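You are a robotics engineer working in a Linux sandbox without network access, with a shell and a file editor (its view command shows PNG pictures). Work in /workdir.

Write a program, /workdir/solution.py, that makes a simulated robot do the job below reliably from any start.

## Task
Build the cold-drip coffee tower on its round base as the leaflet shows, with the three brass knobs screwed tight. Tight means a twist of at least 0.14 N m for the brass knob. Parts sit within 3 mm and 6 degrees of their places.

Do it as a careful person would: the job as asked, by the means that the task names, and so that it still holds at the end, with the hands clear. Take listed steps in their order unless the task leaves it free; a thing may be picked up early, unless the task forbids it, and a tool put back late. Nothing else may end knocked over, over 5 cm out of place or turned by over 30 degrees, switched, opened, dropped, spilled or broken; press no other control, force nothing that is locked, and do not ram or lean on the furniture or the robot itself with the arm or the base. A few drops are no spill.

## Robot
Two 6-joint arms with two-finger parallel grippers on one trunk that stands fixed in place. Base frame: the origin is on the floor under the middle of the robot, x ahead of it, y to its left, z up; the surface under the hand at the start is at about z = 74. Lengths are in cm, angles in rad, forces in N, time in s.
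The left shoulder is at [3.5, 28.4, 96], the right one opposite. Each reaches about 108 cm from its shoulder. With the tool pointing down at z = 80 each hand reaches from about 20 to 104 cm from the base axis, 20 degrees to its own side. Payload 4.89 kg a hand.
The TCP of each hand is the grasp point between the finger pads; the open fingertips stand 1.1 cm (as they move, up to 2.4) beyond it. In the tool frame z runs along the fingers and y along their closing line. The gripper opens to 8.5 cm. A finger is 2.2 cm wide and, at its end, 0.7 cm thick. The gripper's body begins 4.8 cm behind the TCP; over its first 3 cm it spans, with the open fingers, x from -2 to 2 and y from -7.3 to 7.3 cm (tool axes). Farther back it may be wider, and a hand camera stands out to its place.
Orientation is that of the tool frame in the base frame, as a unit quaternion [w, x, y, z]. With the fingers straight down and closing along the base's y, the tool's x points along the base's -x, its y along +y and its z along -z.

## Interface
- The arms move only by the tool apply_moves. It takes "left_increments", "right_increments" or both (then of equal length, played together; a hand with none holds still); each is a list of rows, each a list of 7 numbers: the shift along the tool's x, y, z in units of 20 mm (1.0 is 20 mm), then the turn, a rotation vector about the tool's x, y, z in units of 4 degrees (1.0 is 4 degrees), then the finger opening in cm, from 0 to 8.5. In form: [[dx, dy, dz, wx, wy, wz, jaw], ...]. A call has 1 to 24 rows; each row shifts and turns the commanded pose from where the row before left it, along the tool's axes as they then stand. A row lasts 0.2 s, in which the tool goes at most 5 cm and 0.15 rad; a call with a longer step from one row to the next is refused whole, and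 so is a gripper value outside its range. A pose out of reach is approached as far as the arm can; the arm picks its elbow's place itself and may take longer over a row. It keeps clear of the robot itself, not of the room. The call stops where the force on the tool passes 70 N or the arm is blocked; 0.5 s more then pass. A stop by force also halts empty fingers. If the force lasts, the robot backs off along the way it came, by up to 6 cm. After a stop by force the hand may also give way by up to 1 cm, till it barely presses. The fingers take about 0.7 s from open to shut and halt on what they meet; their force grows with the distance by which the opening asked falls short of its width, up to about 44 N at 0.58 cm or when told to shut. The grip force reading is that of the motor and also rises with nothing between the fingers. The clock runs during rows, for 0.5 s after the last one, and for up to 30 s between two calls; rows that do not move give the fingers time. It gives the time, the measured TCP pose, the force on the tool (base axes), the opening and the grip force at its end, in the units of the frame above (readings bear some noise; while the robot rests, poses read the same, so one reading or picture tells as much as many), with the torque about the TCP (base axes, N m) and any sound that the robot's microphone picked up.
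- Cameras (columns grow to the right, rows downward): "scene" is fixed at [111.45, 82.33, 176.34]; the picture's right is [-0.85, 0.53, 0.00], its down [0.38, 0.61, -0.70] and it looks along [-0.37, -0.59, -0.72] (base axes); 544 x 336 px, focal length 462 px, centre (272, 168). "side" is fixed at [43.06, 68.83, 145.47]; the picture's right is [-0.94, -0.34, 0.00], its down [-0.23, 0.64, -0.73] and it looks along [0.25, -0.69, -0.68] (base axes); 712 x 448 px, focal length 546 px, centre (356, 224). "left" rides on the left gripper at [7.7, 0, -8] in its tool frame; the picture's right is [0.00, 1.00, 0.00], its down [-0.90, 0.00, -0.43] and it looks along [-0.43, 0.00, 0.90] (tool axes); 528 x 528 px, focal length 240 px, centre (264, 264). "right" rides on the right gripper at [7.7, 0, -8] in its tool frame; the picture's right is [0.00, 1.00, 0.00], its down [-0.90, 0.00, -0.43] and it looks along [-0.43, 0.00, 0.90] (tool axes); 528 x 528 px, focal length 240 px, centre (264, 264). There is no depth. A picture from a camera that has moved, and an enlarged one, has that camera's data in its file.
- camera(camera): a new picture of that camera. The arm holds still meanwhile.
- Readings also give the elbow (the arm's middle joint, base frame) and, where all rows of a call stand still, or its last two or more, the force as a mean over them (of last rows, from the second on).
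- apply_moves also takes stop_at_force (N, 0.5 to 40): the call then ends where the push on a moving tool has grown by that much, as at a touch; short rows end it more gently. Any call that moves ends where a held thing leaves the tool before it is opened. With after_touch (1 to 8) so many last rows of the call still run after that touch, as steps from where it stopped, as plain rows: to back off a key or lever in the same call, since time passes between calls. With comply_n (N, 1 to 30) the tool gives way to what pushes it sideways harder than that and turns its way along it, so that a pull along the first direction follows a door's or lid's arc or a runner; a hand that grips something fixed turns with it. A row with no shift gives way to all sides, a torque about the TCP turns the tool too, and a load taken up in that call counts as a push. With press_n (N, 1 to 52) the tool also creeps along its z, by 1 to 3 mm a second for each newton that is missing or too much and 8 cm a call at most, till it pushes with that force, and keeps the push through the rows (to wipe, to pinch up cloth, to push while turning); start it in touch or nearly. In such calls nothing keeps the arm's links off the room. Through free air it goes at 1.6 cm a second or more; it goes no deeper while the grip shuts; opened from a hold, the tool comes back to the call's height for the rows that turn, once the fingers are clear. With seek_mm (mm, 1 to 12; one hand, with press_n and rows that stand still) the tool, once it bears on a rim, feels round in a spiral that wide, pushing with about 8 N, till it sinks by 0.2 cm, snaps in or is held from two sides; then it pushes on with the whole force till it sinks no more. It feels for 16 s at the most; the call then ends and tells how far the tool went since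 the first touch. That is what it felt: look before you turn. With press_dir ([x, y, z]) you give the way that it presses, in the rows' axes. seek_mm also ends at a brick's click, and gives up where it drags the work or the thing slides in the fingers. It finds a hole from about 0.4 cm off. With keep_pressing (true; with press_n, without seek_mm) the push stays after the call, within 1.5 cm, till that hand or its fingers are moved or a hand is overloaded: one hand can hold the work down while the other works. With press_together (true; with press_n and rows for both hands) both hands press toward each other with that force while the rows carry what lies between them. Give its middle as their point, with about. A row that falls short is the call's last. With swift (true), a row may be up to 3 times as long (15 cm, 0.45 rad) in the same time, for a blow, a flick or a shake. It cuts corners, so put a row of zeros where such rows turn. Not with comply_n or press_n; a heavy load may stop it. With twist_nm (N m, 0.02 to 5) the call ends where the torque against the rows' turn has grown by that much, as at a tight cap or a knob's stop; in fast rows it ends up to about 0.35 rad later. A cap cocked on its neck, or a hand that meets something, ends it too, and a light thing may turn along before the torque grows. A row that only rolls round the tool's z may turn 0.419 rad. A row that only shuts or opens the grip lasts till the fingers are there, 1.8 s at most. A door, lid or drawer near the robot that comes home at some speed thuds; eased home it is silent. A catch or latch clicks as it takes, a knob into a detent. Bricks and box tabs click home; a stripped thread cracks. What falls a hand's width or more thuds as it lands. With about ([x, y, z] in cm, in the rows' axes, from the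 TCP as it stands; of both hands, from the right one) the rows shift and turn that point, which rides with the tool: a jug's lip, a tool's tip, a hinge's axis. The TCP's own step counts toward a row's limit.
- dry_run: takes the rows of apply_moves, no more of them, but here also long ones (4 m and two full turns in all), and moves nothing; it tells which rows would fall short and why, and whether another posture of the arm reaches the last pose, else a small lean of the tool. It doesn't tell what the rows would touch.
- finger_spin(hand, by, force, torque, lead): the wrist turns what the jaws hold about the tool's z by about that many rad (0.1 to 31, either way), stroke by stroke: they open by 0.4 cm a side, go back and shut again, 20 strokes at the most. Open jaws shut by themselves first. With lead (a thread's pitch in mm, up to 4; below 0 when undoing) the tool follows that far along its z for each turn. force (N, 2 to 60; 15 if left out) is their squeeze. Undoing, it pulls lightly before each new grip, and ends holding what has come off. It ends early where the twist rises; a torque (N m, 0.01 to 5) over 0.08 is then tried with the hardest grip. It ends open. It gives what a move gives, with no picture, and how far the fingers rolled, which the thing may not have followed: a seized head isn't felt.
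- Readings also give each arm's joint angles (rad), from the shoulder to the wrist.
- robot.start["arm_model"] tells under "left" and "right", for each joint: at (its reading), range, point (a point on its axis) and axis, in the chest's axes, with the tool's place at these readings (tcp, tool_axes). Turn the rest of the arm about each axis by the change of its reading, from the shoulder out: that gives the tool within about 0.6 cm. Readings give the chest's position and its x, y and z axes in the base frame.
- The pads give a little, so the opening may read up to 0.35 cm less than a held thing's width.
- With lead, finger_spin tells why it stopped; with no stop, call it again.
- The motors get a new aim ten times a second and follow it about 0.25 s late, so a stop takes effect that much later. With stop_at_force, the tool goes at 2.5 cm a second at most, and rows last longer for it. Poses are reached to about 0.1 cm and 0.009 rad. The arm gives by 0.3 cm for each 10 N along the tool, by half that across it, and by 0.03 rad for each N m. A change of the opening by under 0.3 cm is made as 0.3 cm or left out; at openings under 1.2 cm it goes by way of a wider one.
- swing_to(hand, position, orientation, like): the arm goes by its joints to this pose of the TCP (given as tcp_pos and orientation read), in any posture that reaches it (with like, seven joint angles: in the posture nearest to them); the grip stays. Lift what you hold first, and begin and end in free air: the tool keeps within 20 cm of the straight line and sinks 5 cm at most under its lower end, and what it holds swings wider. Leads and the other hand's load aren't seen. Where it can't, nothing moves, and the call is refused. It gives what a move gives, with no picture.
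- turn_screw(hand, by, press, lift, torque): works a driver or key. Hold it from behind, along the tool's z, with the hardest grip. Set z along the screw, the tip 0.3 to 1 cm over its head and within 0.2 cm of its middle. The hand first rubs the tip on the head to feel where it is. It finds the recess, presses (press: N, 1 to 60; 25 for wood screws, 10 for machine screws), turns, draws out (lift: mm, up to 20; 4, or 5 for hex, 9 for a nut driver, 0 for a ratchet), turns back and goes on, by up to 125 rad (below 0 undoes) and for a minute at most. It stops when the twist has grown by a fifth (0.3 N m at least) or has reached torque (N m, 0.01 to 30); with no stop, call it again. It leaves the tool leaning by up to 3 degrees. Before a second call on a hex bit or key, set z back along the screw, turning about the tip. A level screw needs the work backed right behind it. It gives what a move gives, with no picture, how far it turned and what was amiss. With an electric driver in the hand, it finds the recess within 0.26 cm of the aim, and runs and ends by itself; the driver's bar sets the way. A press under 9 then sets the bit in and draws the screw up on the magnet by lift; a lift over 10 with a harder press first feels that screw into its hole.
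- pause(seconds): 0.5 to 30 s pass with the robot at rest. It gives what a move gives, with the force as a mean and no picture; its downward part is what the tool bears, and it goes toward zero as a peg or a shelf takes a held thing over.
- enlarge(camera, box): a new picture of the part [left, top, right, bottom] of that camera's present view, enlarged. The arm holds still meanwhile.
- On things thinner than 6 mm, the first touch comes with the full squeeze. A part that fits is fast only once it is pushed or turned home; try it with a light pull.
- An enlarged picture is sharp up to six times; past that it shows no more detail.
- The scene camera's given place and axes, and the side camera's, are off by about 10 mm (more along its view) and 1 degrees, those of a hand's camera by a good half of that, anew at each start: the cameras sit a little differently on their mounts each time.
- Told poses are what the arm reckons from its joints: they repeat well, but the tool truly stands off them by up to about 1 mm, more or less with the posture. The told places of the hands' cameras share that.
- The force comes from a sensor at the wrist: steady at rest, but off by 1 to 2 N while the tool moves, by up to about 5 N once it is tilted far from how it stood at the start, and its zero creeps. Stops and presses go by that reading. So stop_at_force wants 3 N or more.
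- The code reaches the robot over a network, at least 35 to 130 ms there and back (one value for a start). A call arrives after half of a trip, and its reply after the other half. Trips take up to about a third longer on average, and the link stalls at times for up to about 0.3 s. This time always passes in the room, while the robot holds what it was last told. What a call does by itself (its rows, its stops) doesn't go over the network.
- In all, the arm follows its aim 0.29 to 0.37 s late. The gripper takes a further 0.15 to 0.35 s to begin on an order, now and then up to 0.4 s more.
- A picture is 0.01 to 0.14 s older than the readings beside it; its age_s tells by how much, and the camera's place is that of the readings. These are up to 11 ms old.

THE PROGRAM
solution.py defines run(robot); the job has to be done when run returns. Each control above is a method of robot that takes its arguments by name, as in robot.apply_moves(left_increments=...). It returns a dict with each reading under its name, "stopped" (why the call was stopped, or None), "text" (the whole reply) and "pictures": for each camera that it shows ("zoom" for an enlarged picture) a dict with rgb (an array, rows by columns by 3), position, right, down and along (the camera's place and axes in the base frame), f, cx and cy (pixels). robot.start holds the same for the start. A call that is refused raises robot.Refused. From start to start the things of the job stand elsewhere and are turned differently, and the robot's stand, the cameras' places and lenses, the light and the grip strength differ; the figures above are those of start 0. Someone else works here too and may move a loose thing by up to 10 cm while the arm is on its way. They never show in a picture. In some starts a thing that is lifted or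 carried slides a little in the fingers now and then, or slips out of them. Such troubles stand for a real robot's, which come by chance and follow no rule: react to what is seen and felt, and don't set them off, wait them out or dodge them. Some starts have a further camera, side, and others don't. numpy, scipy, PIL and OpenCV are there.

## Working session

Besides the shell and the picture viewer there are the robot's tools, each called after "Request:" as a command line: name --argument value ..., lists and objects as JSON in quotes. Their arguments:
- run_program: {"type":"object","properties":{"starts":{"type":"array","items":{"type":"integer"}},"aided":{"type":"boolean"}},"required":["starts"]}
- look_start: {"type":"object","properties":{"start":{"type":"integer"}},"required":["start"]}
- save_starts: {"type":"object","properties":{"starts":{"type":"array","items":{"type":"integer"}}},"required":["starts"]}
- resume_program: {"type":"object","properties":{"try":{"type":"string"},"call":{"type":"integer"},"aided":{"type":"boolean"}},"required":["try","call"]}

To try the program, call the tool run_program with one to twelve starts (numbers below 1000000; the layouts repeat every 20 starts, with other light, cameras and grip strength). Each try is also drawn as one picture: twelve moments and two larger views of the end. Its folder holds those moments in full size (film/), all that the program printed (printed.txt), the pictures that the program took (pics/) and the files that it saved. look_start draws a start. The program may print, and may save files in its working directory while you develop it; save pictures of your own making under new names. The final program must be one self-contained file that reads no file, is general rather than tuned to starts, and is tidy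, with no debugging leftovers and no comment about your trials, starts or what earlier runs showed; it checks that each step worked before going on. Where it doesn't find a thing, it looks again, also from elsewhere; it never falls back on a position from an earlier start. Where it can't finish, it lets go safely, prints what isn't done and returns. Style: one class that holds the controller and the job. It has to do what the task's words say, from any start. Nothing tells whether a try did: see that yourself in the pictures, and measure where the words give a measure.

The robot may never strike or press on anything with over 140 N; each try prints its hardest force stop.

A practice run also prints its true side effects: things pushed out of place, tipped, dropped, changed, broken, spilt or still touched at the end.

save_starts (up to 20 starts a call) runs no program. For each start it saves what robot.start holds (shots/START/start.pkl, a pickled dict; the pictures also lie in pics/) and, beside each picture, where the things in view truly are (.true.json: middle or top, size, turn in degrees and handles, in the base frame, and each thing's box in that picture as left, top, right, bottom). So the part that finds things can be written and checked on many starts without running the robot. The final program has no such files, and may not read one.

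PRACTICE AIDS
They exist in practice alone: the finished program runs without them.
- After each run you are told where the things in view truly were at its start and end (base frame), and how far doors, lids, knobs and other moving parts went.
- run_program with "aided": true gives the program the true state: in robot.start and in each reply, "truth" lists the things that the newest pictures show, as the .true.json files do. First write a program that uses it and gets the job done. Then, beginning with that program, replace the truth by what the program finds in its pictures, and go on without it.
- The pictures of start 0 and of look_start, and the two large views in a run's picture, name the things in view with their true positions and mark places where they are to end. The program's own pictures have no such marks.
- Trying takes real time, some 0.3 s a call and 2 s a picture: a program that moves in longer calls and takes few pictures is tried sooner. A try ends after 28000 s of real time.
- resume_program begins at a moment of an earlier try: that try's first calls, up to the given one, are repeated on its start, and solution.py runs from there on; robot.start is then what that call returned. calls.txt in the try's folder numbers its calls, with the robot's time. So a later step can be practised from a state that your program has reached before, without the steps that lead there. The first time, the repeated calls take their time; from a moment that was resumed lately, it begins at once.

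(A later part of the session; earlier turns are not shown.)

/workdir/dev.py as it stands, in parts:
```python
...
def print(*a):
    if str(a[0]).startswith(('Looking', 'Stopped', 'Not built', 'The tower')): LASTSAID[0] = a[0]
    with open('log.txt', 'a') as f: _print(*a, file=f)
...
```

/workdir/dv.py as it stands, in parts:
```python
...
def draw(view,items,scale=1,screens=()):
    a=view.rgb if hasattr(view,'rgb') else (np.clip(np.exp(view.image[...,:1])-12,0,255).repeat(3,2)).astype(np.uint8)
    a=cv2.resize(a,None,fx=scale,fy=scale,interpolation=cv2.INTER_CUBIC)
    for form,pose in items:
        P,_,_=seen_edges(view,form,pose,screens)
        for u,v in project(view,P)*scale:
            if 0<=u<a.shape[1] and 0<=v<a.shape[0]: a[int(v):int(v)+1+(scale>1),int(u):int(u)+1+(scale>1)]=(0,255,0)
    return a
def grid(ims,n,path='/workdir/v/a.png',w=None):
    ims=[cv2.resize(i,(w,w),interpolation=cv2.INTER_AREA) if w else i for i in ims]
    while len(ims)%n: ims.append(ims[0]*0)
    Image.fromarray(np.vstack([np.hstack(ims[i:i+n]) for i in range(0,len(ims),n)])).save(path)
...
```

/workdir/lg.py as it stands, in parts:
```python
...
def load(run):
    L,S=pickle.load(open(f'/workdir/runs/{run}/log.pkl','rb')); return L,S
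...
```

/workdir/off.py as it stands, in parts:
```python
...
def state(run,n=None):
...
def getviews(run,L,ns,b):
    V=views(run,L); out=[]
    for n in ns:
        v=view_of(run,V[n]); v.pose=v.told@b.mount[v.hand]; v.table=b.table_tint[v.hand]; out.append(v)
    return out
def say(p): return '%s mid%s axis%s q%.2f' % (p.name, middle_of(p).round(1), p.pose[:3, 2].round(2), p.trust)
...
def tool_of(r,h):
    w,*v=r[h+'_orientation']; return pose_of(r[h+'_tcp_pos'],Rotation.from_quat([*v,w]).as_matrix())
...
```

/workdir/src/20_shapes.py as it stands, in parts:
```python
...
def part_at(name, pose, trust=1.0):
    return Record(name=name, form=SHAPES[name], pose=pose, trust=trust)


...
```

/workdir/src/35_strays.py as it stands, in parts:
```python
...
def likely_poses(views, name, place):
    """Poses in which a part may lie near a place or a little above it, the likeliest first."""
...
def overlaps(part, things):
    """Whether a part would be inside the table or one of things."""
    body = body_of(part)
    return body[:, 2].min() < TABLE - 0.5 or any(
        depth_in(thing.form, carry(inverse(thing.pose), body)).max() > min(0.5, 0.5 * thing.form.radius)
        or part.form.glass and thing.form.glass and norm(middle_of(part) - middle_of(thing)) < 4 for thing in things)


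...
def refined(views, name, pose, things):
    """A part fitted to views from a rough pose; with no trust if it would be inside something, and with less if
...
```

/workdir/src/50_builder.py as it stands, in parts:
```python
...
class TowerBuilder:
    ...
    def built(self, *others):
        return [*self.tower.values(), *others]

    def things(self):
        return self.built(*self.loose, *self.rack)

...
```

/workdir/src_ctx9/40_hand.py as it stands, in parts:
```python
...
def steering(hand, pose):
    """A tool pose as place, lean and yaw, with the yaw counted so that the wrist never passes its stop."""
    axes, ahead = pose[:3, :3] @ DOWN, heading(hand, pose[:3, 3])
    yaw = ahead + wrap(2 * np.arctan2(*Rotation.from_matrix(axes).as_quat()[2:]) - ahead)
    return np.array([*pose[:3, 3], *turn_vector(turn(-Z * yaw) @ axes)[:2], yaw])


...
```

View /workdir/v/a.png

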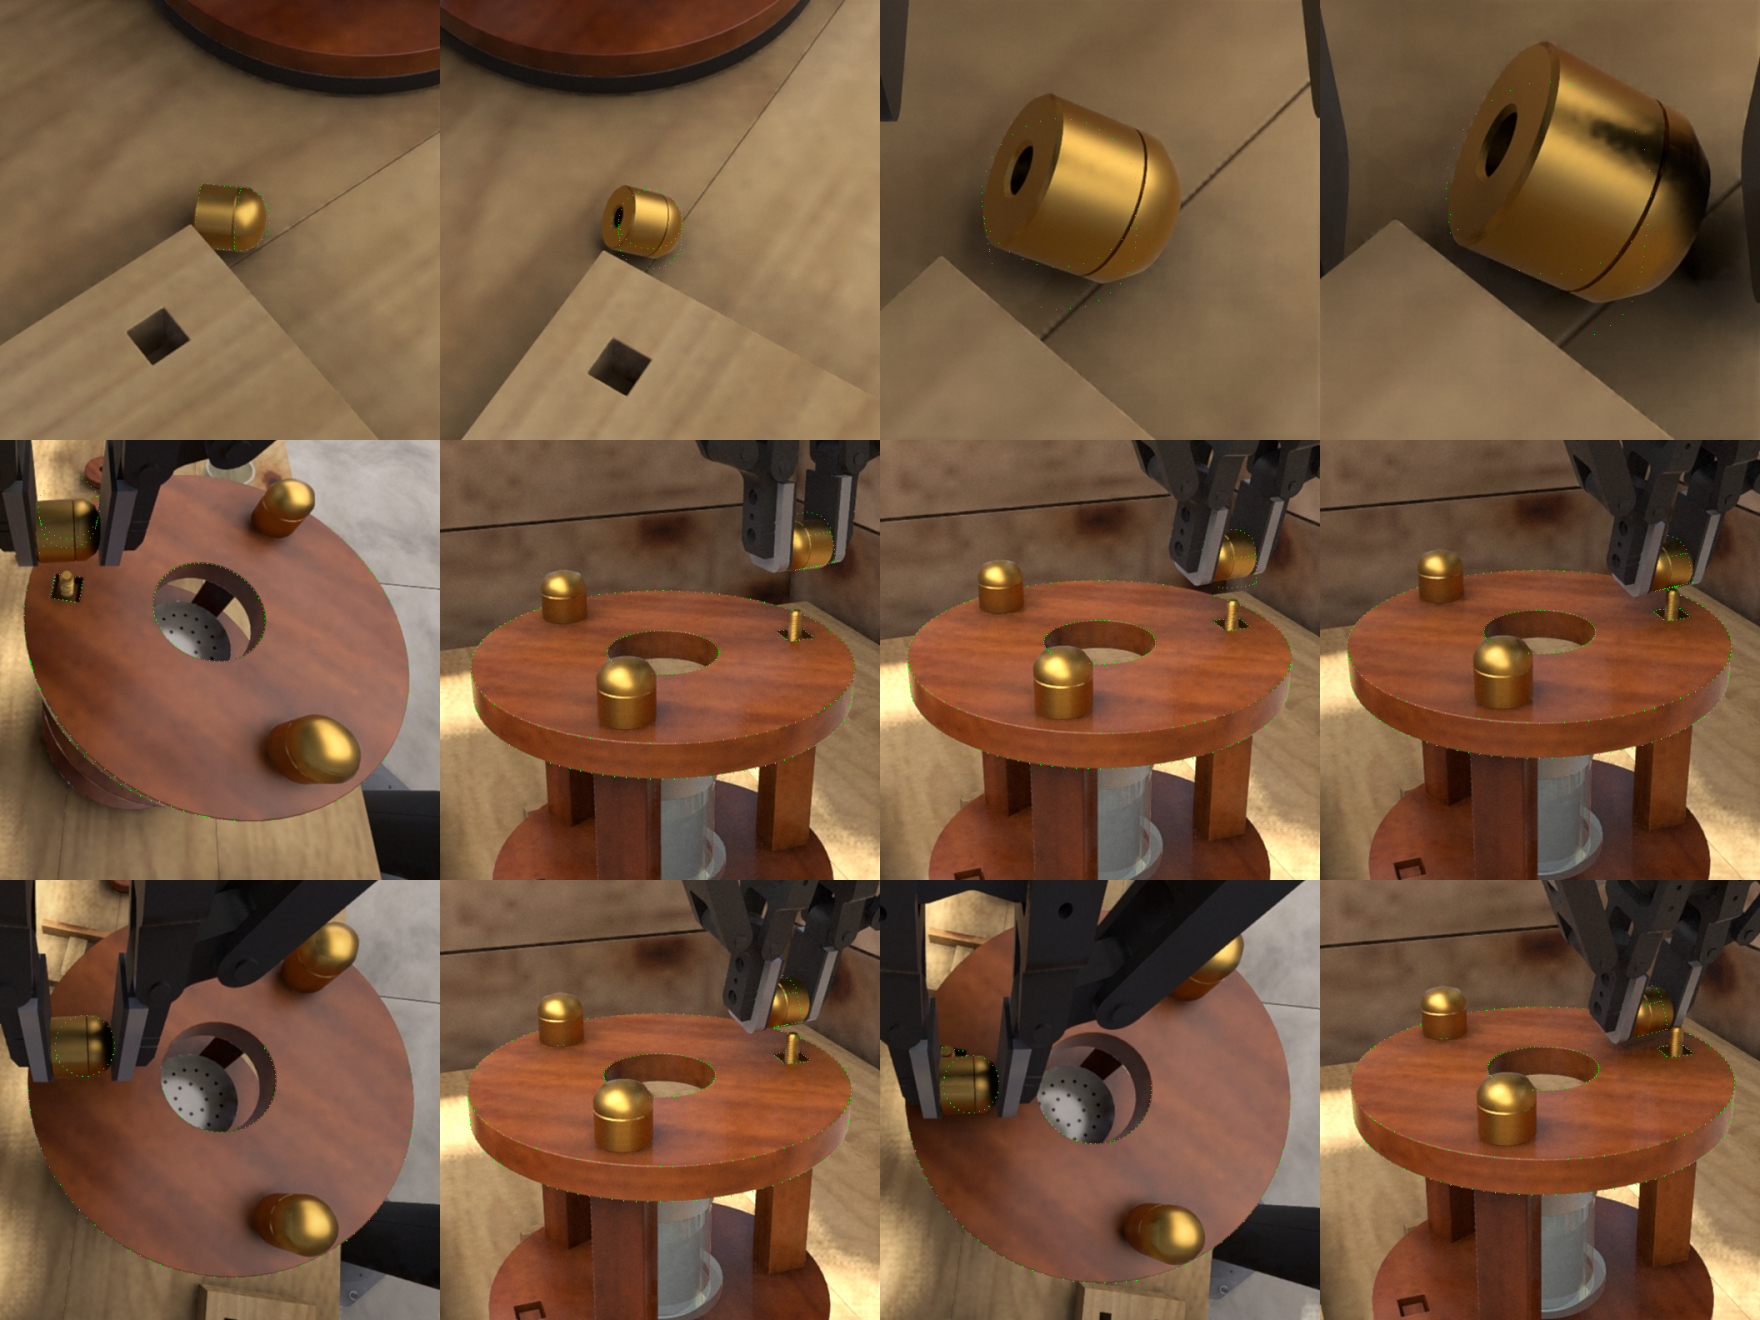

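```bash
cd /workdir && python3 - <<'E'
from off import *
L,S=load('030_start431')
for e in L:
    if e[0]=='call' and (926<=e[1]<=976 or 1349<=e[1]<=1380) and e[2] not in('enlarge','camera'):
        r=e[4]
        if e[2]=='dry_run': print(e[1],'dry',r['text'][:200]); continue
        print(e[1],[k for k in e[3]],len(e[3].get('left_increments',())),r['left_tcp_pos'],np.degrees(steering('left',tool_of(r,'left'))[3:]).round(),r['left_ft_force'],(r['stopped'] or '')[:100])
E
```

```text
926 ['left_increments'] 3 [58.6, 11.01, 80.67] [  0.   0. -40.] [1.3, -1.2, -1.4] 
927 dry every row is in reach
928 ['left_increments'] 24 [70.36, -2.01, 112.69] [  0.  -1. -77.] [1.1, -1.3, -0.9] 
929 ['left_increments'] 4 [74.95, 0.3, 106.9] [  0.   0. -77.] [1.0, -1.5, -0.9] 
932 ['left_increments', 'stop_at_force'] 5 [74.91, 0.28, 106.03] [  0.  14. -76.] [2.1, -1.0, -1.7] 
935 ['left_increments', 'stop_at_force'] 3 [74.84, 0.3, 105.93] [  0.  14. -75.] [2.2, -1.3, -2.4] 
938 ['left_increments', 'stop_at_force'] 3 [74.76, 0.46, 105.8] [  0.  15. -75.] [2.4, -0.7, -1.8] 
941 ['left_increments', 'stop_at_force'] 2 [74.67, 0.45, 105.79] [  0.  15. -75.] [2.2, -0.6, -2.1] 
942 ['left_increments', 'stop_at_force'] 3 [74.67, 0.44, 105.69] [  1.  16. -75.] [2.4, -0.9, -2.0] 
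943 ['left_increments', 'stop_at_force'] 17 [74.7, 0.44, 104.81] [  1.  16. -75.] [1.4, -0.5, -1.2] 
946 ['left_increments'] 2 [74.69, 0.43, 105.19] [  1.  16. -75.] [1.9, -1.4, -1.4] 
949 ['left_increments', 'stop_at_force'] 5 [74.61, 0.41, 105.2] [  0.  16. -75.] [2.4, -1.2, -1.8] 
952 ['left_increments', 'stop_at_force'] 5 [74.6, 0.42, 105.15] [  1.  17. -75.] [3.1, -1.4, -2.0] 
955 ['left_increments', 'stop_at_force'] 5 [74.47, 0.43, 105.15] [  1.  17. -75.] [2.7, -1.4, -1.4] 
958 ['left_increments', 'stop_at_force'] 5 [74.46, 0.52, 105.05] [  1.  17. -75.] [2.5, -1.1, -2.1] 
959 ['left_increments', 'stop_at_force'] 5 [74.46, 0.52, 105.08] [  1.  17. -75.] [2.4, -1.1, -1.9] 
960 ['left_increments', 'stop_at_force'] 17 [74.41, 0.51, 104.26] [  1.  17. -75.] [2.4, -0.3, -0.7] 
961 ['left_increments'] 2 [74.44, 0.48, 104.79] [  1.  17. -75.] [2.4, -0.4, -2.0] 
964 ['left_increments', 'stop_at_force'] 6 [74.36, 0.5, 104.82] [  1.  18. -75.] [2.4, -0.9, -2.1] 
967 ['left_increments', 'stop_at_force'] 6 [74.29, 0.53, 104.74] [  1.  18. -75.] [2.6, -1.6, -2.2] 
970 ['left_increments', 'stop_at_force'] 6 [74.23, 0.57, 104.68] [  1.  19. -75.] [2.7, -1.3, -2.1] 
973 ['left_increments', 'stop_at_force'] 6 [74.15, 0.58, 104.65] [  1.  19. -75.] [3.2, -0.9, -2.1] 
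974 ['left_increments', 'stop_at_force'] 6 [74.06, 0.66, 104.54] [  1.  20. -75.] [2.9, -0.6, -2.2] 
975 ['left_increments', 'stop_at_force'] 17 [74.1, 0.7, 103.88] [  1.  20. -75.] [2.9, -0.3, 1.6] 
976 ['left_increments'] 2 [74.12, 0.64, 104.16] [  1.  20. -75.] [3.0, -0.4, -1.9] 
1349 ['left_increments', 'stop_at_force'] 12 [72.06, 1.91, 103.85] [  5.  40. -84.] [4.9, 0.3, -1.4] 
1350 ['left_increments', 'stop_at_force'] 17 [72.01, 1.93, 103.85] [  5.  40. -84.] [5.4, -1.0, -1.0] stopped in row 5 (left hand): the force on the tool changed by as much as was asked; the commanded p
1351 ['left_increments'] 2 [72.02, 1.94, 103.85] [  5.  40. -84.] [5.0, -0.7, -1.8] 
1352 ['left_increments', 'stop_at_force'] 2 [71.97, 2.02, 104.28] [  5.  40. -85.] [3.9, -0.4, -2.0] 
1353 dry every row is in reach
1354 ['right_increments', 'stop_at_force'] 0 [71.98, 2.01, 104.29] [  5.  40. -84.] [3.8, -0.7, -2.2] 
1356 dry every row is in reach
1357 ['right_increments', 'stop_at_force'] 0 [71.98, 2.01, 104.28] [  5.  40. -84.] [4.0, -1.0, -2.0] 
1358 ['left_increments', 'stop_at_force'] 2 [71.98, 2.01, 104.29] [  5.  40. -84.] [4.5, -0.7, -2.2] 
1359 dry left hand would fall short: row 3, 5, 6, 7, 9 (row 3: joint 3 at its end (1 is at the shoulder); short by 1.7 cm and 0.017 rad; no clear posture reaches the last pose from here)
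1360 ['left_increments', 'stop_at_force'] 8 [71.57, 1.7, 105.76] [  6.  39. -84.] [4.2, -0.9, -2.5] 
1362 ['left_increments', 'stop_at_force'] 2 [71.57, 1.71, 105.76] [  6.  39. -84.] [4.0, -0.7, -2.8] 
1363 dry every row is in reach
1364 ['left_increments', 'stop_at_force'] 20 [61.86, 12.48, 98.52] [ 11.  31. -65.] [3.5, -1.4, -2.0] stopped in row 9 (left hand): the force on the tool changed by as much as was asked; the commanded p
1366 ['left_increments', 'stop_at_force'] 3 [61.85, 12.57, 102.52] [ 11.  31. -65.] [4.1, -1.2, -2.6] 
1367 dry every row is in reach
1368 ['left_increments', 'stop_at_force'] 19 [58.13, 12.12, 86.86] [  9.  17. -45.] [1.6, 0.0, -3.0] stopped in row 10 (left hand): the force on the tool changed by as much as was asked; the commanded 
1370 ['left_increments', 'stop_at_force'] 3 [58.18, 12.14, 90.77] [  9.  18. -46.] [2.2, -1.0, -5.7] 
1371 dry every row is in reach
1372 ['left_increments', 'stop_at_force'] 16 [59.36, 9.84, 79.65] [  1.  39. -40.] [3.8, -0.6, -5.0] stopped in row 16 (left hand): the force on the tool changed by as much as was asked; the commanded 
1374 ['left_increments', 'stop_at_force'] 3 [59.3, 9.89, 83.62] [  1.  39. -40.] [3.9, -1.2, -4.6] 
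1375 dry every row is in reach
1376 ['left_increments', 'stop_at_force'] 6 [59.42, 10.3, 79.34] [  0.  46. -40.] [4.5, -1.1, -3.8] 
1377 ['left_increments', 'stop_at_force'] 3 [59.43, 10.31, 78.85] [  0.  46. -40.] [4.2, -1.1, -4.1] 
1378 ['left_increments'] 2 [59.47, 10.21, 78.85] [  0.  46. -40.] [4.4, -1.1, -4.2] 
1379 ['left_increments'] 2 [59.48, 10.22, 78.85] [  0.  46. -40.] [4.6, -0.6, -3.9] 
1380 ['left_increments', 'stop_at_force'] 20 [59.51, 10.23, 78.34] [  0.  45. -40.] [4.1, 0.0, -1.8] stopped in row 5 (left hand): the force on the tool changed by as much as was asked; the commanded p
```

```bash
cd /workdir && tail -22 runs/030_start431/log.txt | cut -c1-300; python3 - <<'E'
from off import *
run='030_start431'
L,S=load(run)
for e in L:
    if e[0]=='call' and (1380<=e[1]) and e[2] not in('enlarge','camera'):
        r=e[4]
        if e[2]=='dry_run': print(e[1],'dry',r['text'][:200]); continue
        h='left' if 'left_increments' in e[3] else 'right'
        print(e[1],[k for k in e[3]],len(e[3].get(h+'_increments',())),r[h+'_tcp_pos'],np.degrees(steering(h,tool_of(r,h))[3:]).round(),r[h+'_ft_force'],(r['stopped'] or '')[:150])
b,L=state(run,834); vs=getviews(run,L,[840,844,848],b)
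ims=[draw(v,[(p.form,p.pose) for p in b.rack],1,[]) for v in vs]
grid([i[::-1,::-1] for i in ims],3)
place=np.array([58.5,10.5,74])
for pose in likely_poses(vs,'knob',place)[:8]:
    p=part_at('knob',pose); print(say(p),overlaps(p,b.things()),'->',say(refined(vs,'knob',pose,b.things())),say(refined(vs,'knob',pose,b.built())))
import pickle
st=pickle.load(open(sorted(glob.glob('shots/*/start.pkl'))[0],'rb')); 
for j in st['arm_model']['left']['joints'] if 'joints' in st['arm_model']['left'] else st['arm_model']['left'].items(): print(j)
E
```

```text
   #1368 apply_ {'stop_at_force': 15.0} z86.86 F[1.6, 0.0, -3.0] gap2.16 stopped in row 10  
Looking again: the left arm was stopped on its way.
STOCK at 1368 Looking again: the left arm was stopped on its way.
   #1372 apply_ {'stop_at_force': 15.0} z79.65 F[3.8, -0.6, -5.0] gap2.16 stopped in row 16  the left wrist leant on something, up to 16 N | heard: thud
Looking again: the left arm was stopped on its way.
STOCK at 1372 Looking again: the left arm was stopped on its way.
   #1380 apply_ {'stop_at_force': 4.0} z78.34 F[4.1, 0.0, -1.8] gap2.16 stopped in row 5 ( 
      release over seat -24.81
   #1381 apply_ {} z78.36 F[4.0, -0.8, -2.2] gap3.12 stopped in row 1 ( stops so far: 1, the hardest at 70 N | stopped in row 1 (left hand): the force on the tool passed its limit at 70 N (the readings are from after the stop); the commanded pose is now the measured one
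   #1382 apply_ {} z80.79 F[4.5, -1.5, -4.6] gap3.07  stops so far: 1, the hardest at 70 N
   #1383 apply_ {} z90.81 F[4.0, -1.5, -4.0] gap3.07  stops so far: 1, the hardest at 70 N
   #1385 apply_ {} z107.18 F[0.4, -0.6, -0.3] gap8.51  stops so far: 1, the hardest at 70 N
   #1388 apply_ {} z100.92 F[0.9, -0.9, -1.0] gap3.07  stops so far: 1, the hardest at 70 N
   #1389 apply_ {} z100.93 F[0.6, -0.8, -1.1] gap8.51  stops so far: 1, the hardest at 70 N
   #1393 apply_ {} z100.95 F[1.3, -0.4, -0.9] gap8.51  stops so far: 1, the hardest at 70 N
   #1397 apply_ {} z100.99 F[0.9, -0.2, -0.6] gap8.51  stops so far: 1, the hardest at 70 N
  NEAR [58.6 11.  74. ] [1390, 1394, 1398] knob mid[58.4 11.2 75. ] axis[-0.75 -0.66  0.  ] q0.78 cpu 6
   #1400 apply_ {} z101.21 F[-1.1, -0.8, 0.3] gap8.51  stops so far: 1, the hardest at 70 N
   #1401 apply_ {} z101.27 F[-0.9, -1.0, 0.5] gap8.51  stops so far: 1, the hardest at 70 N
tower moved [0. 0. 0.]
ended: last
calls 1402 real 6556 s cpu 356
1380 ['left_increments', 'stop_at_force'] 20 [59.51, 10.23, 78.34] [  0.  45. -40.] [4.1, 0.0, -1.8] stopped in row 5 (left hand): the force on the tool changed by as much as was asked; the commanded pose now lies on the row's line, as far along as th
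1381 ['left_increments'] 1 [59.51, 10.25, 78.36] [  0.  45. -40.] [4.0, -0.8, -2.2] stopped in row 1 (left hand): the force on the tool passed its limit at 70 N (the readings are from after the stop); the commanded pose is now the mea
1382 ['left_increments'] 2 [59.49, 10.25, 80.79] [  0.  45. -40.] [4.5, -1.5, -4.6] 
1383 ['left_increments'] 5 [59.46, 10.18, 90.81] [  0.  45. -40.] [4.0, -1.5, -4.0] 
1384 dry every row is in reach
1385 ['right_increments'] 4 [62.77, -21.26, 107.18] [  0. -41.  74.] [0.4, -0.6, -0.3] 
1386 dry every row is in reach
1387 dry every row is in reach
1388 ['left_increments'] 21 [59.28, 22.82, 100.92] [ -0.  -7. -93.] [0.9, -0.9, -1.0] 
1389 ['left_increments'] 1 [59.28, 22.82, 100.93] [ -0.  -7. -93.] [0.6, -0.8, -1.1] 
1391 dry every row is in reach
1392 dry every row is in reach
1393 ['left_increments'] 13 [48.34, 16.96, 100.95] [  0.  -7. -30.] [1.3, -0.4, -0.9] 
1395 dry every row is in reach
1396 dry every row is in reach
1397 ['left_increments'] 13 [48.68, 4.51, 100.99] [ 0. -7. 33.] [0.9, -0.2, -0.6] 
1399 dry every row is in reach
1400 ['left_increments'] 24 [62.65, 20.78, 101.21] [ -0. -37. -73.] [-1.1, -0.8, 0.3] 
1401 ['left_increments'] 3 [62.89, 21.04, 101.27] [ -0. -37. -74.] [-0.9, -1.0, 0.5] 
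knob mid[58.5 10.5 75.2] axis[0. 0. 1.] q1.00 False -> knob mid[58.3 10.4 75.2] axis[-0.  0.  1.] q0.46 knob mid[58.3 10.4 75.2] axis[-0.  0.  1.] q0.46
knob mid[58.7 10.5 75. ] axis[0.96 0.29 0.  ] q1.00 False -> knob mid[58.8 10.6 75. ] axis[ 0.92  0.38 -0.  ] q0.46 knob mid[58.8 10.6 75. ] axis[ 0.92  0.38 -0.  ] q0.46
knob mid[58.7 10.5 75. ] axis[0.83 0.56 0.  ] q1.00 False -> knob mid[58.8 10.6 75. ] axis[0.87 0.49 0.  ] q0.48 knob mid[58.8 10.6 75. ] axis[0.87 0.5  0.  ] q0.48
knob mid[58.5 10.5 75. ] axis[-0.99 -0.15  0.  ] q1.00 False -> knob mid[58.5 10.4 75. ] axis[-0.97 -0.25  0.  ] q0.38 knob mid[58.5 10.4 75. ] axis[-0.97 -0.26  0.  ] q0.38
knob mid[58.7 10.7 75. ] axis[0.62 0.78 0.  ] q1.00 False -> knob mid[58.7 10.7 75. ] axis[0.68 0.73 0.  ] q0.42 knob mid[58.7 10.7 75. ] axis[0.68 0.73 0.  ] q0.43
knob mid[58.7 10.2 75. ] axis[ 0.62 -0.78  0.  ] q1.00 False -> knob mid[58.5 10.3 75. ] axis[ 0.69 -0.73  0.  ] q0.41 knob mid[58.5 10.3 75. ] axis[ 0.68 -0.73  0.  ] q0.45
knob mid[58.7 10.5 75. ] axis[ 0.83 -0.56  0.  ] q1.00 False -> knob mid[58.8 10.6 75. ] axis[ 0.81 -0.59 -0.  ] q0.48 knob mid[58.8 10.6 75. ] axis[ 0.82 -0.58 -0.  ] q0.46
knob mid[58.5 10.7 75. ] axis[-0.22  0.97  0.  ] q1.00 False -> knob mid[58.4 10.7 75. ] axis[-0.26  0.97  0.  ] q0.32 knob mid[58.4 10.6 75. ] axis[-0.33  0.95  0.  ] q0.35
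('at', [0.1857, 0.02723, 0.0, 1.70885, 1.7359, 1.57027, 0.1857])
('range', [[-2.96706, 2.96706], [-1.65806, 1.95477], [0.0, 0.0], [0.03491, 2.86234], [-1.15192, 4.76475], [-2.96706, 2.96706], [-3.05433, 3.05433]])
('point', [[6.0, 42.0, 0.0], [3.45, 28.44, 0.0], [3.45, 28.44, 0.0], [7.01, 41.1, 42.48], [45.01, 33.96, 36.03], [42.67, 21.48, 36.03], [52.49, 19.63, 26.03]])
('axis', [[0.0, 0.0, -1.0], [0.1846, 0.9828, 0.0], [0.0, 0.0, 0.0], [0.1846, 0.9828, 0.0], [-0.1846, -0.9828, 0.0], [0.9828, -0.1846, -0.0003], [0.0004, 0.0005, 1.0]])
('slides', [False, False, False, False, False, False, False])
('tcp', [52.49, 19.62, 11.82])
('tool_axes', [[-1.0, 0.0, 0.0004], [0.0, 1.0, -0.0005], [-0.0004, -0.0005, -1.0]])
```

```bash
cd /workdir && wc -l src/*.py && cat src/10_head.py
```

```text
    94 src/10_head.py
   156 src/20_shapes.py
   488 src/30_vision.py
   175 src/35_strays.py
   297 src/40_hand.py
   907 src/50_builder.py
  2117 total
"""Builds the cold-drip coffee tower in the order of its leaflet.

Lengths are in cm and angles in rad. A pose is a 4 x 4 matrix. A part's own frame has its
origin in the middle of its underside and its z along its axis.
"""
from functools import cache
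from itertools import chain, islice, product, zip_longest
from types import SimpleNamespace as Record

import cv2
import numpy as np
from scipy.spatial.distance import cdist
from scipy.spatial.transform import Rotation

X, Y, Z = np.eye(3)
HANDS = ("left", "right")
OTHER = {"left": "right", "right": "left"}


def without(things, *parts):
    return [thing for thing in things if not any(thing is part for part in parts)]


# ---------------------------------------------------------------- poses

def turn(vector):
    return Rotation.from_rotvec(vector).as_matrix()


def turn_vector(matrix):
    return Rotation.from_matrix(matrix[:3, :3]).as_rotvec()


def pose_of(place=(0, 0, 0), axes=np.eye(3)):
    pose = np.eye(4)
    pose[:3, :3], pose[:3, 3] = axes, place
    return pose


def upright(place, yaw=0.0):
    return pose_of(place, turn(Z * yaw))


def shifted(pose, shift):
    return pose_of(pose[:3, 3] + shift, pose[:3, :3])


def inverse(pose):
    return pose_of(-pose[:3, 3] @ pose[:3, :3], pose[:3, :3].T)


def carry(pose, points):
    return np.asarray(points, float) @ pose[:3, :3].T + pose[:3, 3]


def norm(vectors):
    return np.linalg.norm(vectors, axis=-1)


def unit(vectors):
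    return vectors / np.maximum(norm(vectors), 1e-9)[..., None]


def wrap(angle, period=2 * np.pi):
    return (angle + period / 2) % period - period / 2


def bearing(vector):
    return np.arctan2(vector[1], vector[0])


def radial(angles):
    angles = np.asarray(angles, float)
    return np.stack([np.cos(angles), np.sin(angles), 0 * angles], -1)


def ball_round(middle, radius):
    return middle + radius * np.vstack([np.eye(3), -np.eye(3)])


def yaw_of(pose):
    return bearing(pose[:3, 0])


def lean_of(pose):
    return np.arccos(np.clip(pose[2, 2], -1, 1))


def through(points, places, weights=None):
    """The upright pose that takes points as near as can be to places."""
    points, places = np.asarray(points, float), np.asarray(places, float)
    start, end = np.average(points, 0, weights), np.average(places, 0, weights)
    spokes = ((places - end) @ (1, 1j, 0)) * ((points - start) @ (1, -1j, 0))
    return upright(end, np.angle(np.average(spokes, 0, weights))) @ pose_of(-start)
```

```bash
cd /workdir && cat src/40_hand.py
```

```text
# ---------------------------------------------------------------- the arms

DOWN = np.diag([-1.0, 1.0, -1.0])   # the tool's axes with the fingers down and the camera toward the robot
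SIDE = {"left": 1, "right": -1}
ARM_FOOT = {hand: np.array([6.0, 42.0 * SIDE[hand], 96.0]) for hand in HANDS}
UPPER_ARM, FOREARM, WRIST_OFFSET, WRIST_LINK, HAND_LENGTH = 42.5, 39.2, 13.3, 10.0, 24.2
WIDE_OPEN = 8.5


def tip_length(gap):
    """How far the fingertips stand beyond the TCP at an opening."""
    return np.sqrt(5.75 ** 2 - (gap / 2 - 0.55) ** 2) - 3.3


def tool_axes(yaw, tilt):
    """The tool turned about the vertical, with its fingers tilted forward about their closing line."""
    return turn(Z * yaw) @ turn(-Y * tilt) @ DOWN


def heading(hand, place):
    return bearing(place - ARM_FOOT[hand])


def steering(hand, pose):
    """A tool pose as place, lean and yaw, with the yaw counted so that the wrist never passes its stop."""
    axes, ahead = pose[:3, :3] @ DOWN, heading(hand, pose[:3, 3])
    yaw = ahead + wrap(2 * np.arctan2(*Rotation.from_matrix(axes).as_quat()[2:]) - ahead)
    return np.array([*pose[:3, 3], *turn_vector(turn(-Z * yaw) @ axes)[:2], yaw])


def between(hand, start, end, step, eased=False):
    """The poses on the straight way from start to end, at most a step apart."""
    first, change = steering(hand, start), steering(hand, end) - steering(hand, start)
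    steps = max(norm(change[:3]) / step, (norm(change[3:5]) + abs(change[5])) / 0.14, 1e-3)
    shares = np.linspace(0, 1, int(np.ceil(steps * (1.5 if eased else 1.0))) + 1)
    if eased:
        shares = shares ** 2 * (3 - 2 * shares)
    return [pose_of(v[:3], turn(Z * v[5]) @ turn([v[3], v[4], 0]) @ DOWN) for v in first + shares[:, None] * change]


def detours(hand, ends):
    """Stops for a way between two poses: ever higher over them, then ever more aside and leaning as well."""
    lowest, chance = min(end[2, 3] for end in ends), np.random.default_rng(0)
    for stray, level in product(np.linspace(0, 1, 12), lowest + np.arange(0, 45, 3)):
        stops = []
        for end in ends:
            outward, (pull, aside, lean) = radial(heading(hand, end[:3, 3])), stray * chance.random(3)
            across = np.cross(outward, Z)
            shift = max(level - end[2, 3], 0) * Z - 12 * pull * outward + 24 * (aside - stray / 2) * across
            stops += [pose_of(end[:3, 3] + shift, turn(0.5 * lean * across) @ end[:3, :3])] if shift.any() else []
        yield stops


def low_ways(hand, start, middle):
    """Stops for a level way from a pose to the hand's own side of a tower with this middle, ever higher and wider."""
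    spoke = (start[:3, 3] - middle) * (1, SIDE[hand], 0)
    first = wrap(bearing(spoke) - np.pi / 2) + np.pi / 2
    for rise, last, distance in product((0, 3, 6, 10), (min(first, 1.6), min(first, 2.1)), (18, 22, 26)):
        bend = middle + max(distance, (distance + norm(spoke)) / 2) * radial(SIDE[hand] * (first + last) / 2)
        side = middle + distance * radial(SIDE[hand] * last)
        places = [start[:3, 3]] * (rise > 0) + [bend] * int(first - last > 0.9) + [side]
        yield [pose_of([*place[:2], start[2, 3] + rise], start[:3, :3]) for place in places]


def rows_through(poses, jaw):
    steps = [inverse(before) @ after for before, after in zip(poses, poses[1:])]
    return [[*(step[:3, 3] / 2).tolist(), *(np.degrees(turn_vector(step)) / 4).tolist(), jaw] for step in steps]


def arm_joints(hand, poses):
    """The joints from the wrist to the elbow for each tool pose, and the reach that the arm has to spare."""
    offset = SIDE[hand] * WRIST_OFFSET
    wrist = poses[:, :3, 3] - HAND_LENGTH * poses[:, :3, 2] - ARM_FOOT[hand]
    across = radial(bearing(wrist.T) + np.arcsin(np.clip(offset / norm(wrist[:, :2]), -1, 1)) + np.pi / 2)
    link = wrist - WRIST_LINK * unit(np.cross(poses[:, :3, 2], across))
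    end = link + offset * across
    span = norm(end)[:, None]
    along = (UPPER_ARM ** 2 - FOREARM ** 2 + span ** 2) / (2 * span)
    elbow = along * unit(end) + np.sqrt(np.maximum(UPPER_ARM ** 2 - along ** 2, 0)) * np.cross(unit(end), across)
    return ARM_FOOT[hand] + np.stack([wrist, link, end, elbow], 1), UPPER_ARM + FOREARM - span[:, 0]


def spare_reach(hand, poses):
    return arm_joints(hand, np.reshape(poses, (-1, 4, 4)))[1]


def hand_balls(gap):
    """Balls (x, y, z, radius) that fill the gripper and its camera, in the tool's frame."""
    tip, knuckle = tip_length(gap), 4.3 + gap / WIDE_OPEN
    half = [(x, gap / 2 + 0.65, tip - z, 0.65) for x in (-0.45, 0.45) for z in (0.65, 1.6, 2.6, 3.6)]
    half += [(x, gap / 2 + 0.35, tip - 0.3, 0.3) for x in (-0.8, 0.8)]
    half += [(0, gap / 2 + 1.4, tip - 5.0, 1.6), (0, knuckle, -6.3, 2.0), (0, knuckle, -8.5, 2.0), (0, 1.5, -6.9, 2.1)]
    middle = [(8.15, 0, -9.4, 2.5), (4.8, 0, -11, 2.0), (-4.1, 0, -9.7, 2.2)]
    middle += [(0, 0, -z, 4.2) for z in (11, 15, 19.5, 24, 27)]
    return np.vstack([half, np.multiply(half, (1, -1, 1, 1)), middle])


def arm_balls(hand, poses, gap, load=()):
    """The middles (poses x balls x 3) and radii of balls that fill an arm; load holds points in the tool's frame."""
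    poses = np.reshape(poses, (-1, 4, 4))
    balls = np.vstack([hand_balls(gap), *([*point, 0.2] for point in load)])
    middles = [balls[:, :3] @ poses[:, :3, :3].transpose(0, 2, 1) + poses[:, None, :3, 3]]
    joints = arm_joints(hand, poses)[0]
    for index, shares in enumerate(((0.5, 1.0, 1.3), (0.4, 0.8, 1.15), np.linspace(0.1, 1, 8))):
        middles.append(joints[:, index, None] + np.array(shares)[:, None] * np.diff(joints, axis=1)[:, index, None])
    middles = np.hstack(middles)
    return middles, np.append(balls[:, 3], np.full(middles.shape[1] - len(balls), 4.8))


def clearance(middles, radii, things, other_arm):
    """For each pose of an arm, the least gap between its balls and things, the table or the other arm."""
    gaps = np.where(radii > 1, middles[..., 2] - TABLE, np.inf)
    for thing in things:
        near = norm(middles - thing.pose[:3, 3]) < thing.form.radius + thing.form.height + 10
        gaps[near] = np.minimum(gaps[near], -depth_in(thing.form, carry(inverse(thing.pose), middles[near])))
    large = other_arm[1] > 1
    apart = cdist(middles.reshape(-1, 3), other_arm[0][0, large]) - other_arm[1][large] - 3.0
    return (np.minimum(gaps, apart.min(1).reshape(gaps.shape)) - radii).min(1)


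# ---------------------------------------------------------------- the leaflet

def hold(width, floor, depth, side=0.0):
    """A grip from above: how wide the part is there, how low on it a fingertip may reach, how far the tips
    reach past the middle of the grip, and how far that middle lies from the part's axis."""
    return Record(width=width, floor=floor, depth=depth, side=side)


SHELF_HOLD = hold(5.87, 0.2, 0.6, side=5.01)    # one finger in the middle hole and one on the rim
HOLDS = {
    "coaster": hold(5.8, 0.42, 0.35), "carafe": hold(5.7, 4.6, 1.3), "funnel": hold(5.6, 0.95, 0.4),
    "long post": hold(2.0, 10.7, 1.5), "middle shelf": SHELF_HOLD, "brew cylinder": hold(4.55, 5.8, 1.3),
    "basket": hold(5.0, 4.8, 1.3), "shower disk": hold(5.0, 0.87, 0.36), "short post": hold(2.0, 8.0, 1.3),
    "top shelf": SHELF_HOLD, "knob": hold(2.06, 0.3, 0.5), "flask": hold(5.75, 7.3, 1.3),
    "valve stem": hold(1.2, 10.9, 1.1), "flask lid": hold(5.7, 0.92, 0.45),
}


def step_of(name, support, seat, catches, socket=None, home=0.25, guide=None, play=0.45):
    """A part goes with its foot at the height seat over its support's. On its way down it can catch at the
    heights catches over that seat, first on its guide if it has one. It is in when it is below the height home
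    and no further aside than play."""
    return Record(name=name, support=support, seat=seat, catches=catches, socket=socket, home=home, guide=guide,
                  play=play)


STEPS = [Record(number=number, **vars(step)) for number, step in enumerate([
    step_of("base", None, 0.0, []),
    step_of("coaster", "base", 2.0, [0.4]),
    step_of("carafe", "base", 3.2, [0.1], home=0.6, play=0.2),
    step_of("funnel", "carafe", 6.5, [0.8]),
    *(step_of("long post", "base", 1.3, [1.1], angle) for angle in socket_angles(3)),
    step_of("middle shelf", "long post", 13.6, [1.1]),
    step_of("brew cylinder", "middle shelf", -2.17, [3.55]),
    step_of("basket", "brew cylinder", 3.0, [5.5]),
    step_of("shower disk", "basket", 5.97, [0.75]),
    *(step_of("short post", "middle shelf", 0.3, [1.1], angle + np.pi / 3) for angle in socket_angles(3)),
    step_of("top shelf", "short post", 10.6, [2.5, 1.0]),
    *(step_of("knob", "top shelf", 1.4, [1.05], angle, home=0.85) for angle in socket_angles(3)),
    step_of("flask", "top shelf", -0.75, [2.15]),
    step_of("valve stem", "flask", 0.4, [9.6, 3.5]),
    step_of("flask lid", "flask", 9.2, [4.4, 0.8], guide="valve stem"),
])]


def last_step_for(name):
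    return [step for step in STEPS if step.name == name][-1]


def carry_height(step):
    """How far over its seat a part is brought in from the side."""
    return step.catches[0] + 2.0


def in_rack(name):
    return any(name == kind for kind, _ in RACK)


def named(things, *names):
    return [thing for thing in things if thing.name in names]


def symmetry(form):
    """How many ways round a part fits its place; 0 for any way."""
    return form.sockets or 4 * bool(form.squares)


def ways_round(form, pose):
    return [pose @ upright(0 * Z, angle) for angle in socket_angles(symmetry(form) or 18)]


def seat_on(tower, step):
    """The pose in which a step's part is to end; tower holds the parts that are in place, by step number."""
    supports = [tower[number].pose for number in sorted(tower) if tower[number].name == step.support]
    if len(supports) > 1:
        return through(SOCKET_RADIUS * radial(socket_angles(3)), [carry(pose, step.seat * Z) for pose in supports])
    if step.socket is None:
        return supports[0] @ pose_of(step.seat * Z)
    return supports[0] @ upright(step.seat * Z + SOCKET_RADIUS * radial(step.socket), step.socket)


def built_up(tower, step):
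    """A tower as it will stand when a step's turn comes."""
    tower = dict(tower)
    for earlier in STEPS[1:step.number]:
        tower.setdefault(earlier.number, part_at(earlier.name, seat_on(tower, earlier)))
    return tower


# ---------------------------------------------------------------- grips

TILTS = np.radians([0, 8, 16, -16, 24, 32, -32, 40])


def grip_pose(name, middle, tilt, depth):
    """The tool's pose in a part's frame when the fingertips reach a depth past a point of it."""
    return pose_of(middle, tool_axes(0, tilt)) @ pose_of((depth - tip_length(HOLDS[name].width)) * Z)


def grip_set(name, grips, costs, slack):
    """Grips repeated all round a part, what each costs, and the opening with which the fingers come to it."""
    spins = np.array([upright(0 * Z, spin) for spin in socket_angles(4 if SHAPES[name].squares else 18)])
    return Record(grips=(spins[:, None] @ np.array(grips)).reshape(-1, 4, 4), costs=np.tile(costs, len(spins)),
                  opening=min(HOLDS[name].width + slack, WIDE_OPEN))


@cache
def top_grips(name):
    """The usual grips on the top of a part, one set for each tilt."""
    grip, sets = HOLDS[name], []
    for tilt in TILTS:
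        z = grip.floor + grip.depth * np.cos(tilt) + 1.1 * np.sin(abs(tilt))
        grips = [grip_pose(name, side * Y + z * Z, tilt, grip.depth) for side in sorted({grip.side, -grip.side})]
        sets.append(grip_set(name, grips, [10 * abs(tilt)] * len(grips), 1.6 if grip.side else 2.2))
    return sets


@cache
def slant_grips(name):
    """Grips from any side and anywhere along a part, for one that has fallen; one set for each tilt."""
    form, width, sets = SHAPES[name], HOLDS[name].width, []
    bands = [piece[1:] for piece in (*form.rounds, *form.squares) if abs(2 * piece[0] - width) < 0.2]
    tip, balls = tip_length(width), hand_balls(width)
    for (low, high), tilt in product(bands, np.radians(np.arange(-150, 151, 7.5))):
        beyond, grips, costs = 0.7 if high - low < 3 else -1.0, [], []
        for z, depth in product(np.linspace(low - beyond, high + beyond, 7), np.arange(-0.5, 1.4, 0.2)):
            grip = grip_pose(name, z * Z, tilt, depth)
            band, body = (carry(inverse(grip), p) for p in (np.arange(low, high, 0.1)[:, None] * Z, form.body))
            covered = np.clip(np.minimum(1.1 - np.abs(band[:, 0]), tip - band[:, 2]), 0, 0.5).sum() / 5
            in_palm = (np.abs(body[:, 0]) < 2.4) & (body[:, 2] < tip - 5.2)
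            in_part = depth_in(form, carry(grip, balls[:, :3])) + balls[:, 3] >= 0.25
            if covered > 0.2 and not in_palm.any() and not in_part.any():
                grips.append(grip)
                costs.append(7 + 1.5 / min(covered, 1.5) + 0.1 * abs(z - (low + 3 * high) / 4))
        sets += [grip_set(name, grips, costs, 1.2)] if grips else []
    return sets


def hover_height(part, tools):
    """How far over tool poses that grip a part the fingertips are clear of it."""
    tips = tools[..., 2, 3] + tip_length(HOLDS[part.name].width) * tools[..., 2, 2] - 1.1 * np.abs(tools[..., 2, 0])
    return body_of(part)[:, 2].max() + 2.0 - tips


def drawn_back(poses, distance):
    """Tool poses moved as straight up as the fingers can slide along what is between them."""
    poses = np.array(poses)
    poses[..., :3, 3] += np.expand_dims(distance, -1) * unit(Z - poses[..., :3, 1] * poses[..., 2:3, 1])
    return poses


def grades(hand, poses, rise, gaps, things, other_arm, margin):
    """How good tool poses are, reached from rise above them; minus infinity where they will not do.

    gaps holds the fingers' openings, shut and open. The first of things is the base: far from it, where walls
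    and the leaflet may stand, the hand may hardly lean outward.
    """
    lean, roll = np.arccos(np.clip(-poses[:, 2, 2], -1, 1)), np.abs(poses[:, 2, 1])
    ahead = bearing((poses[:, :3, 3] - ARM_FOOT[hand]).T)
    yaw = np.arctan2(-poses[:, 1, 0] - poses[:, 0, 1], poses[:, 1, 1] - poses[:, 0, 0])
    twist = np.abs(wrap(yaw - ahead) + 0.3 * ahead)
    balls, handle = hand_balls(gaps[0]), -27 * poses[:, :3, 2]
    heights = poses[:, 2, :3] @ balls[:, :3].T + poses[:, 2, 3:] - balls[:, 3] - TABLE
    x, y, z = (poses[:, :3, 3] + handle - things[0].pose[:3, 3]).T
    outward = (x > 18) & (handle[:, 0] > 8) & (z < 32) | (np.abs(y) > 45) & (handle[:, 1] * np.sign(y) > 8)
    fine = (lean < 1.15) & (roll < 0.6) & (twist < 2.0) & (heights.min(1) > 0.12) & ~outward
    lowness = np.maximum(2.5 - heights[:, balls[:, 3] > 1.7].min(1), 0)
    grade = 12 - twist - 2 * roll - 4 * np.maximum(lean - 0.7, 0) - lowness
    if fine.any():
        ends = [drawn_back(poses, share * rise)[fine] for share in (0, 0.5, 1)]
        room = np.min([clearance(*arm_balls(hand, end, gaps[1]), things, other_arm) for end in ends], 0)
        reach = np.min([spare_reach(hand, end) for end in ends], 0)
        grade[fine] += 1.5 * np.minimum(room, 1.8) + 0.4 * np.minimum(reach, 4)
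        fine[fine] = (room >= margin) & (reach >= 1.0)
    return np.where(fine, grade, -np.inf)
```

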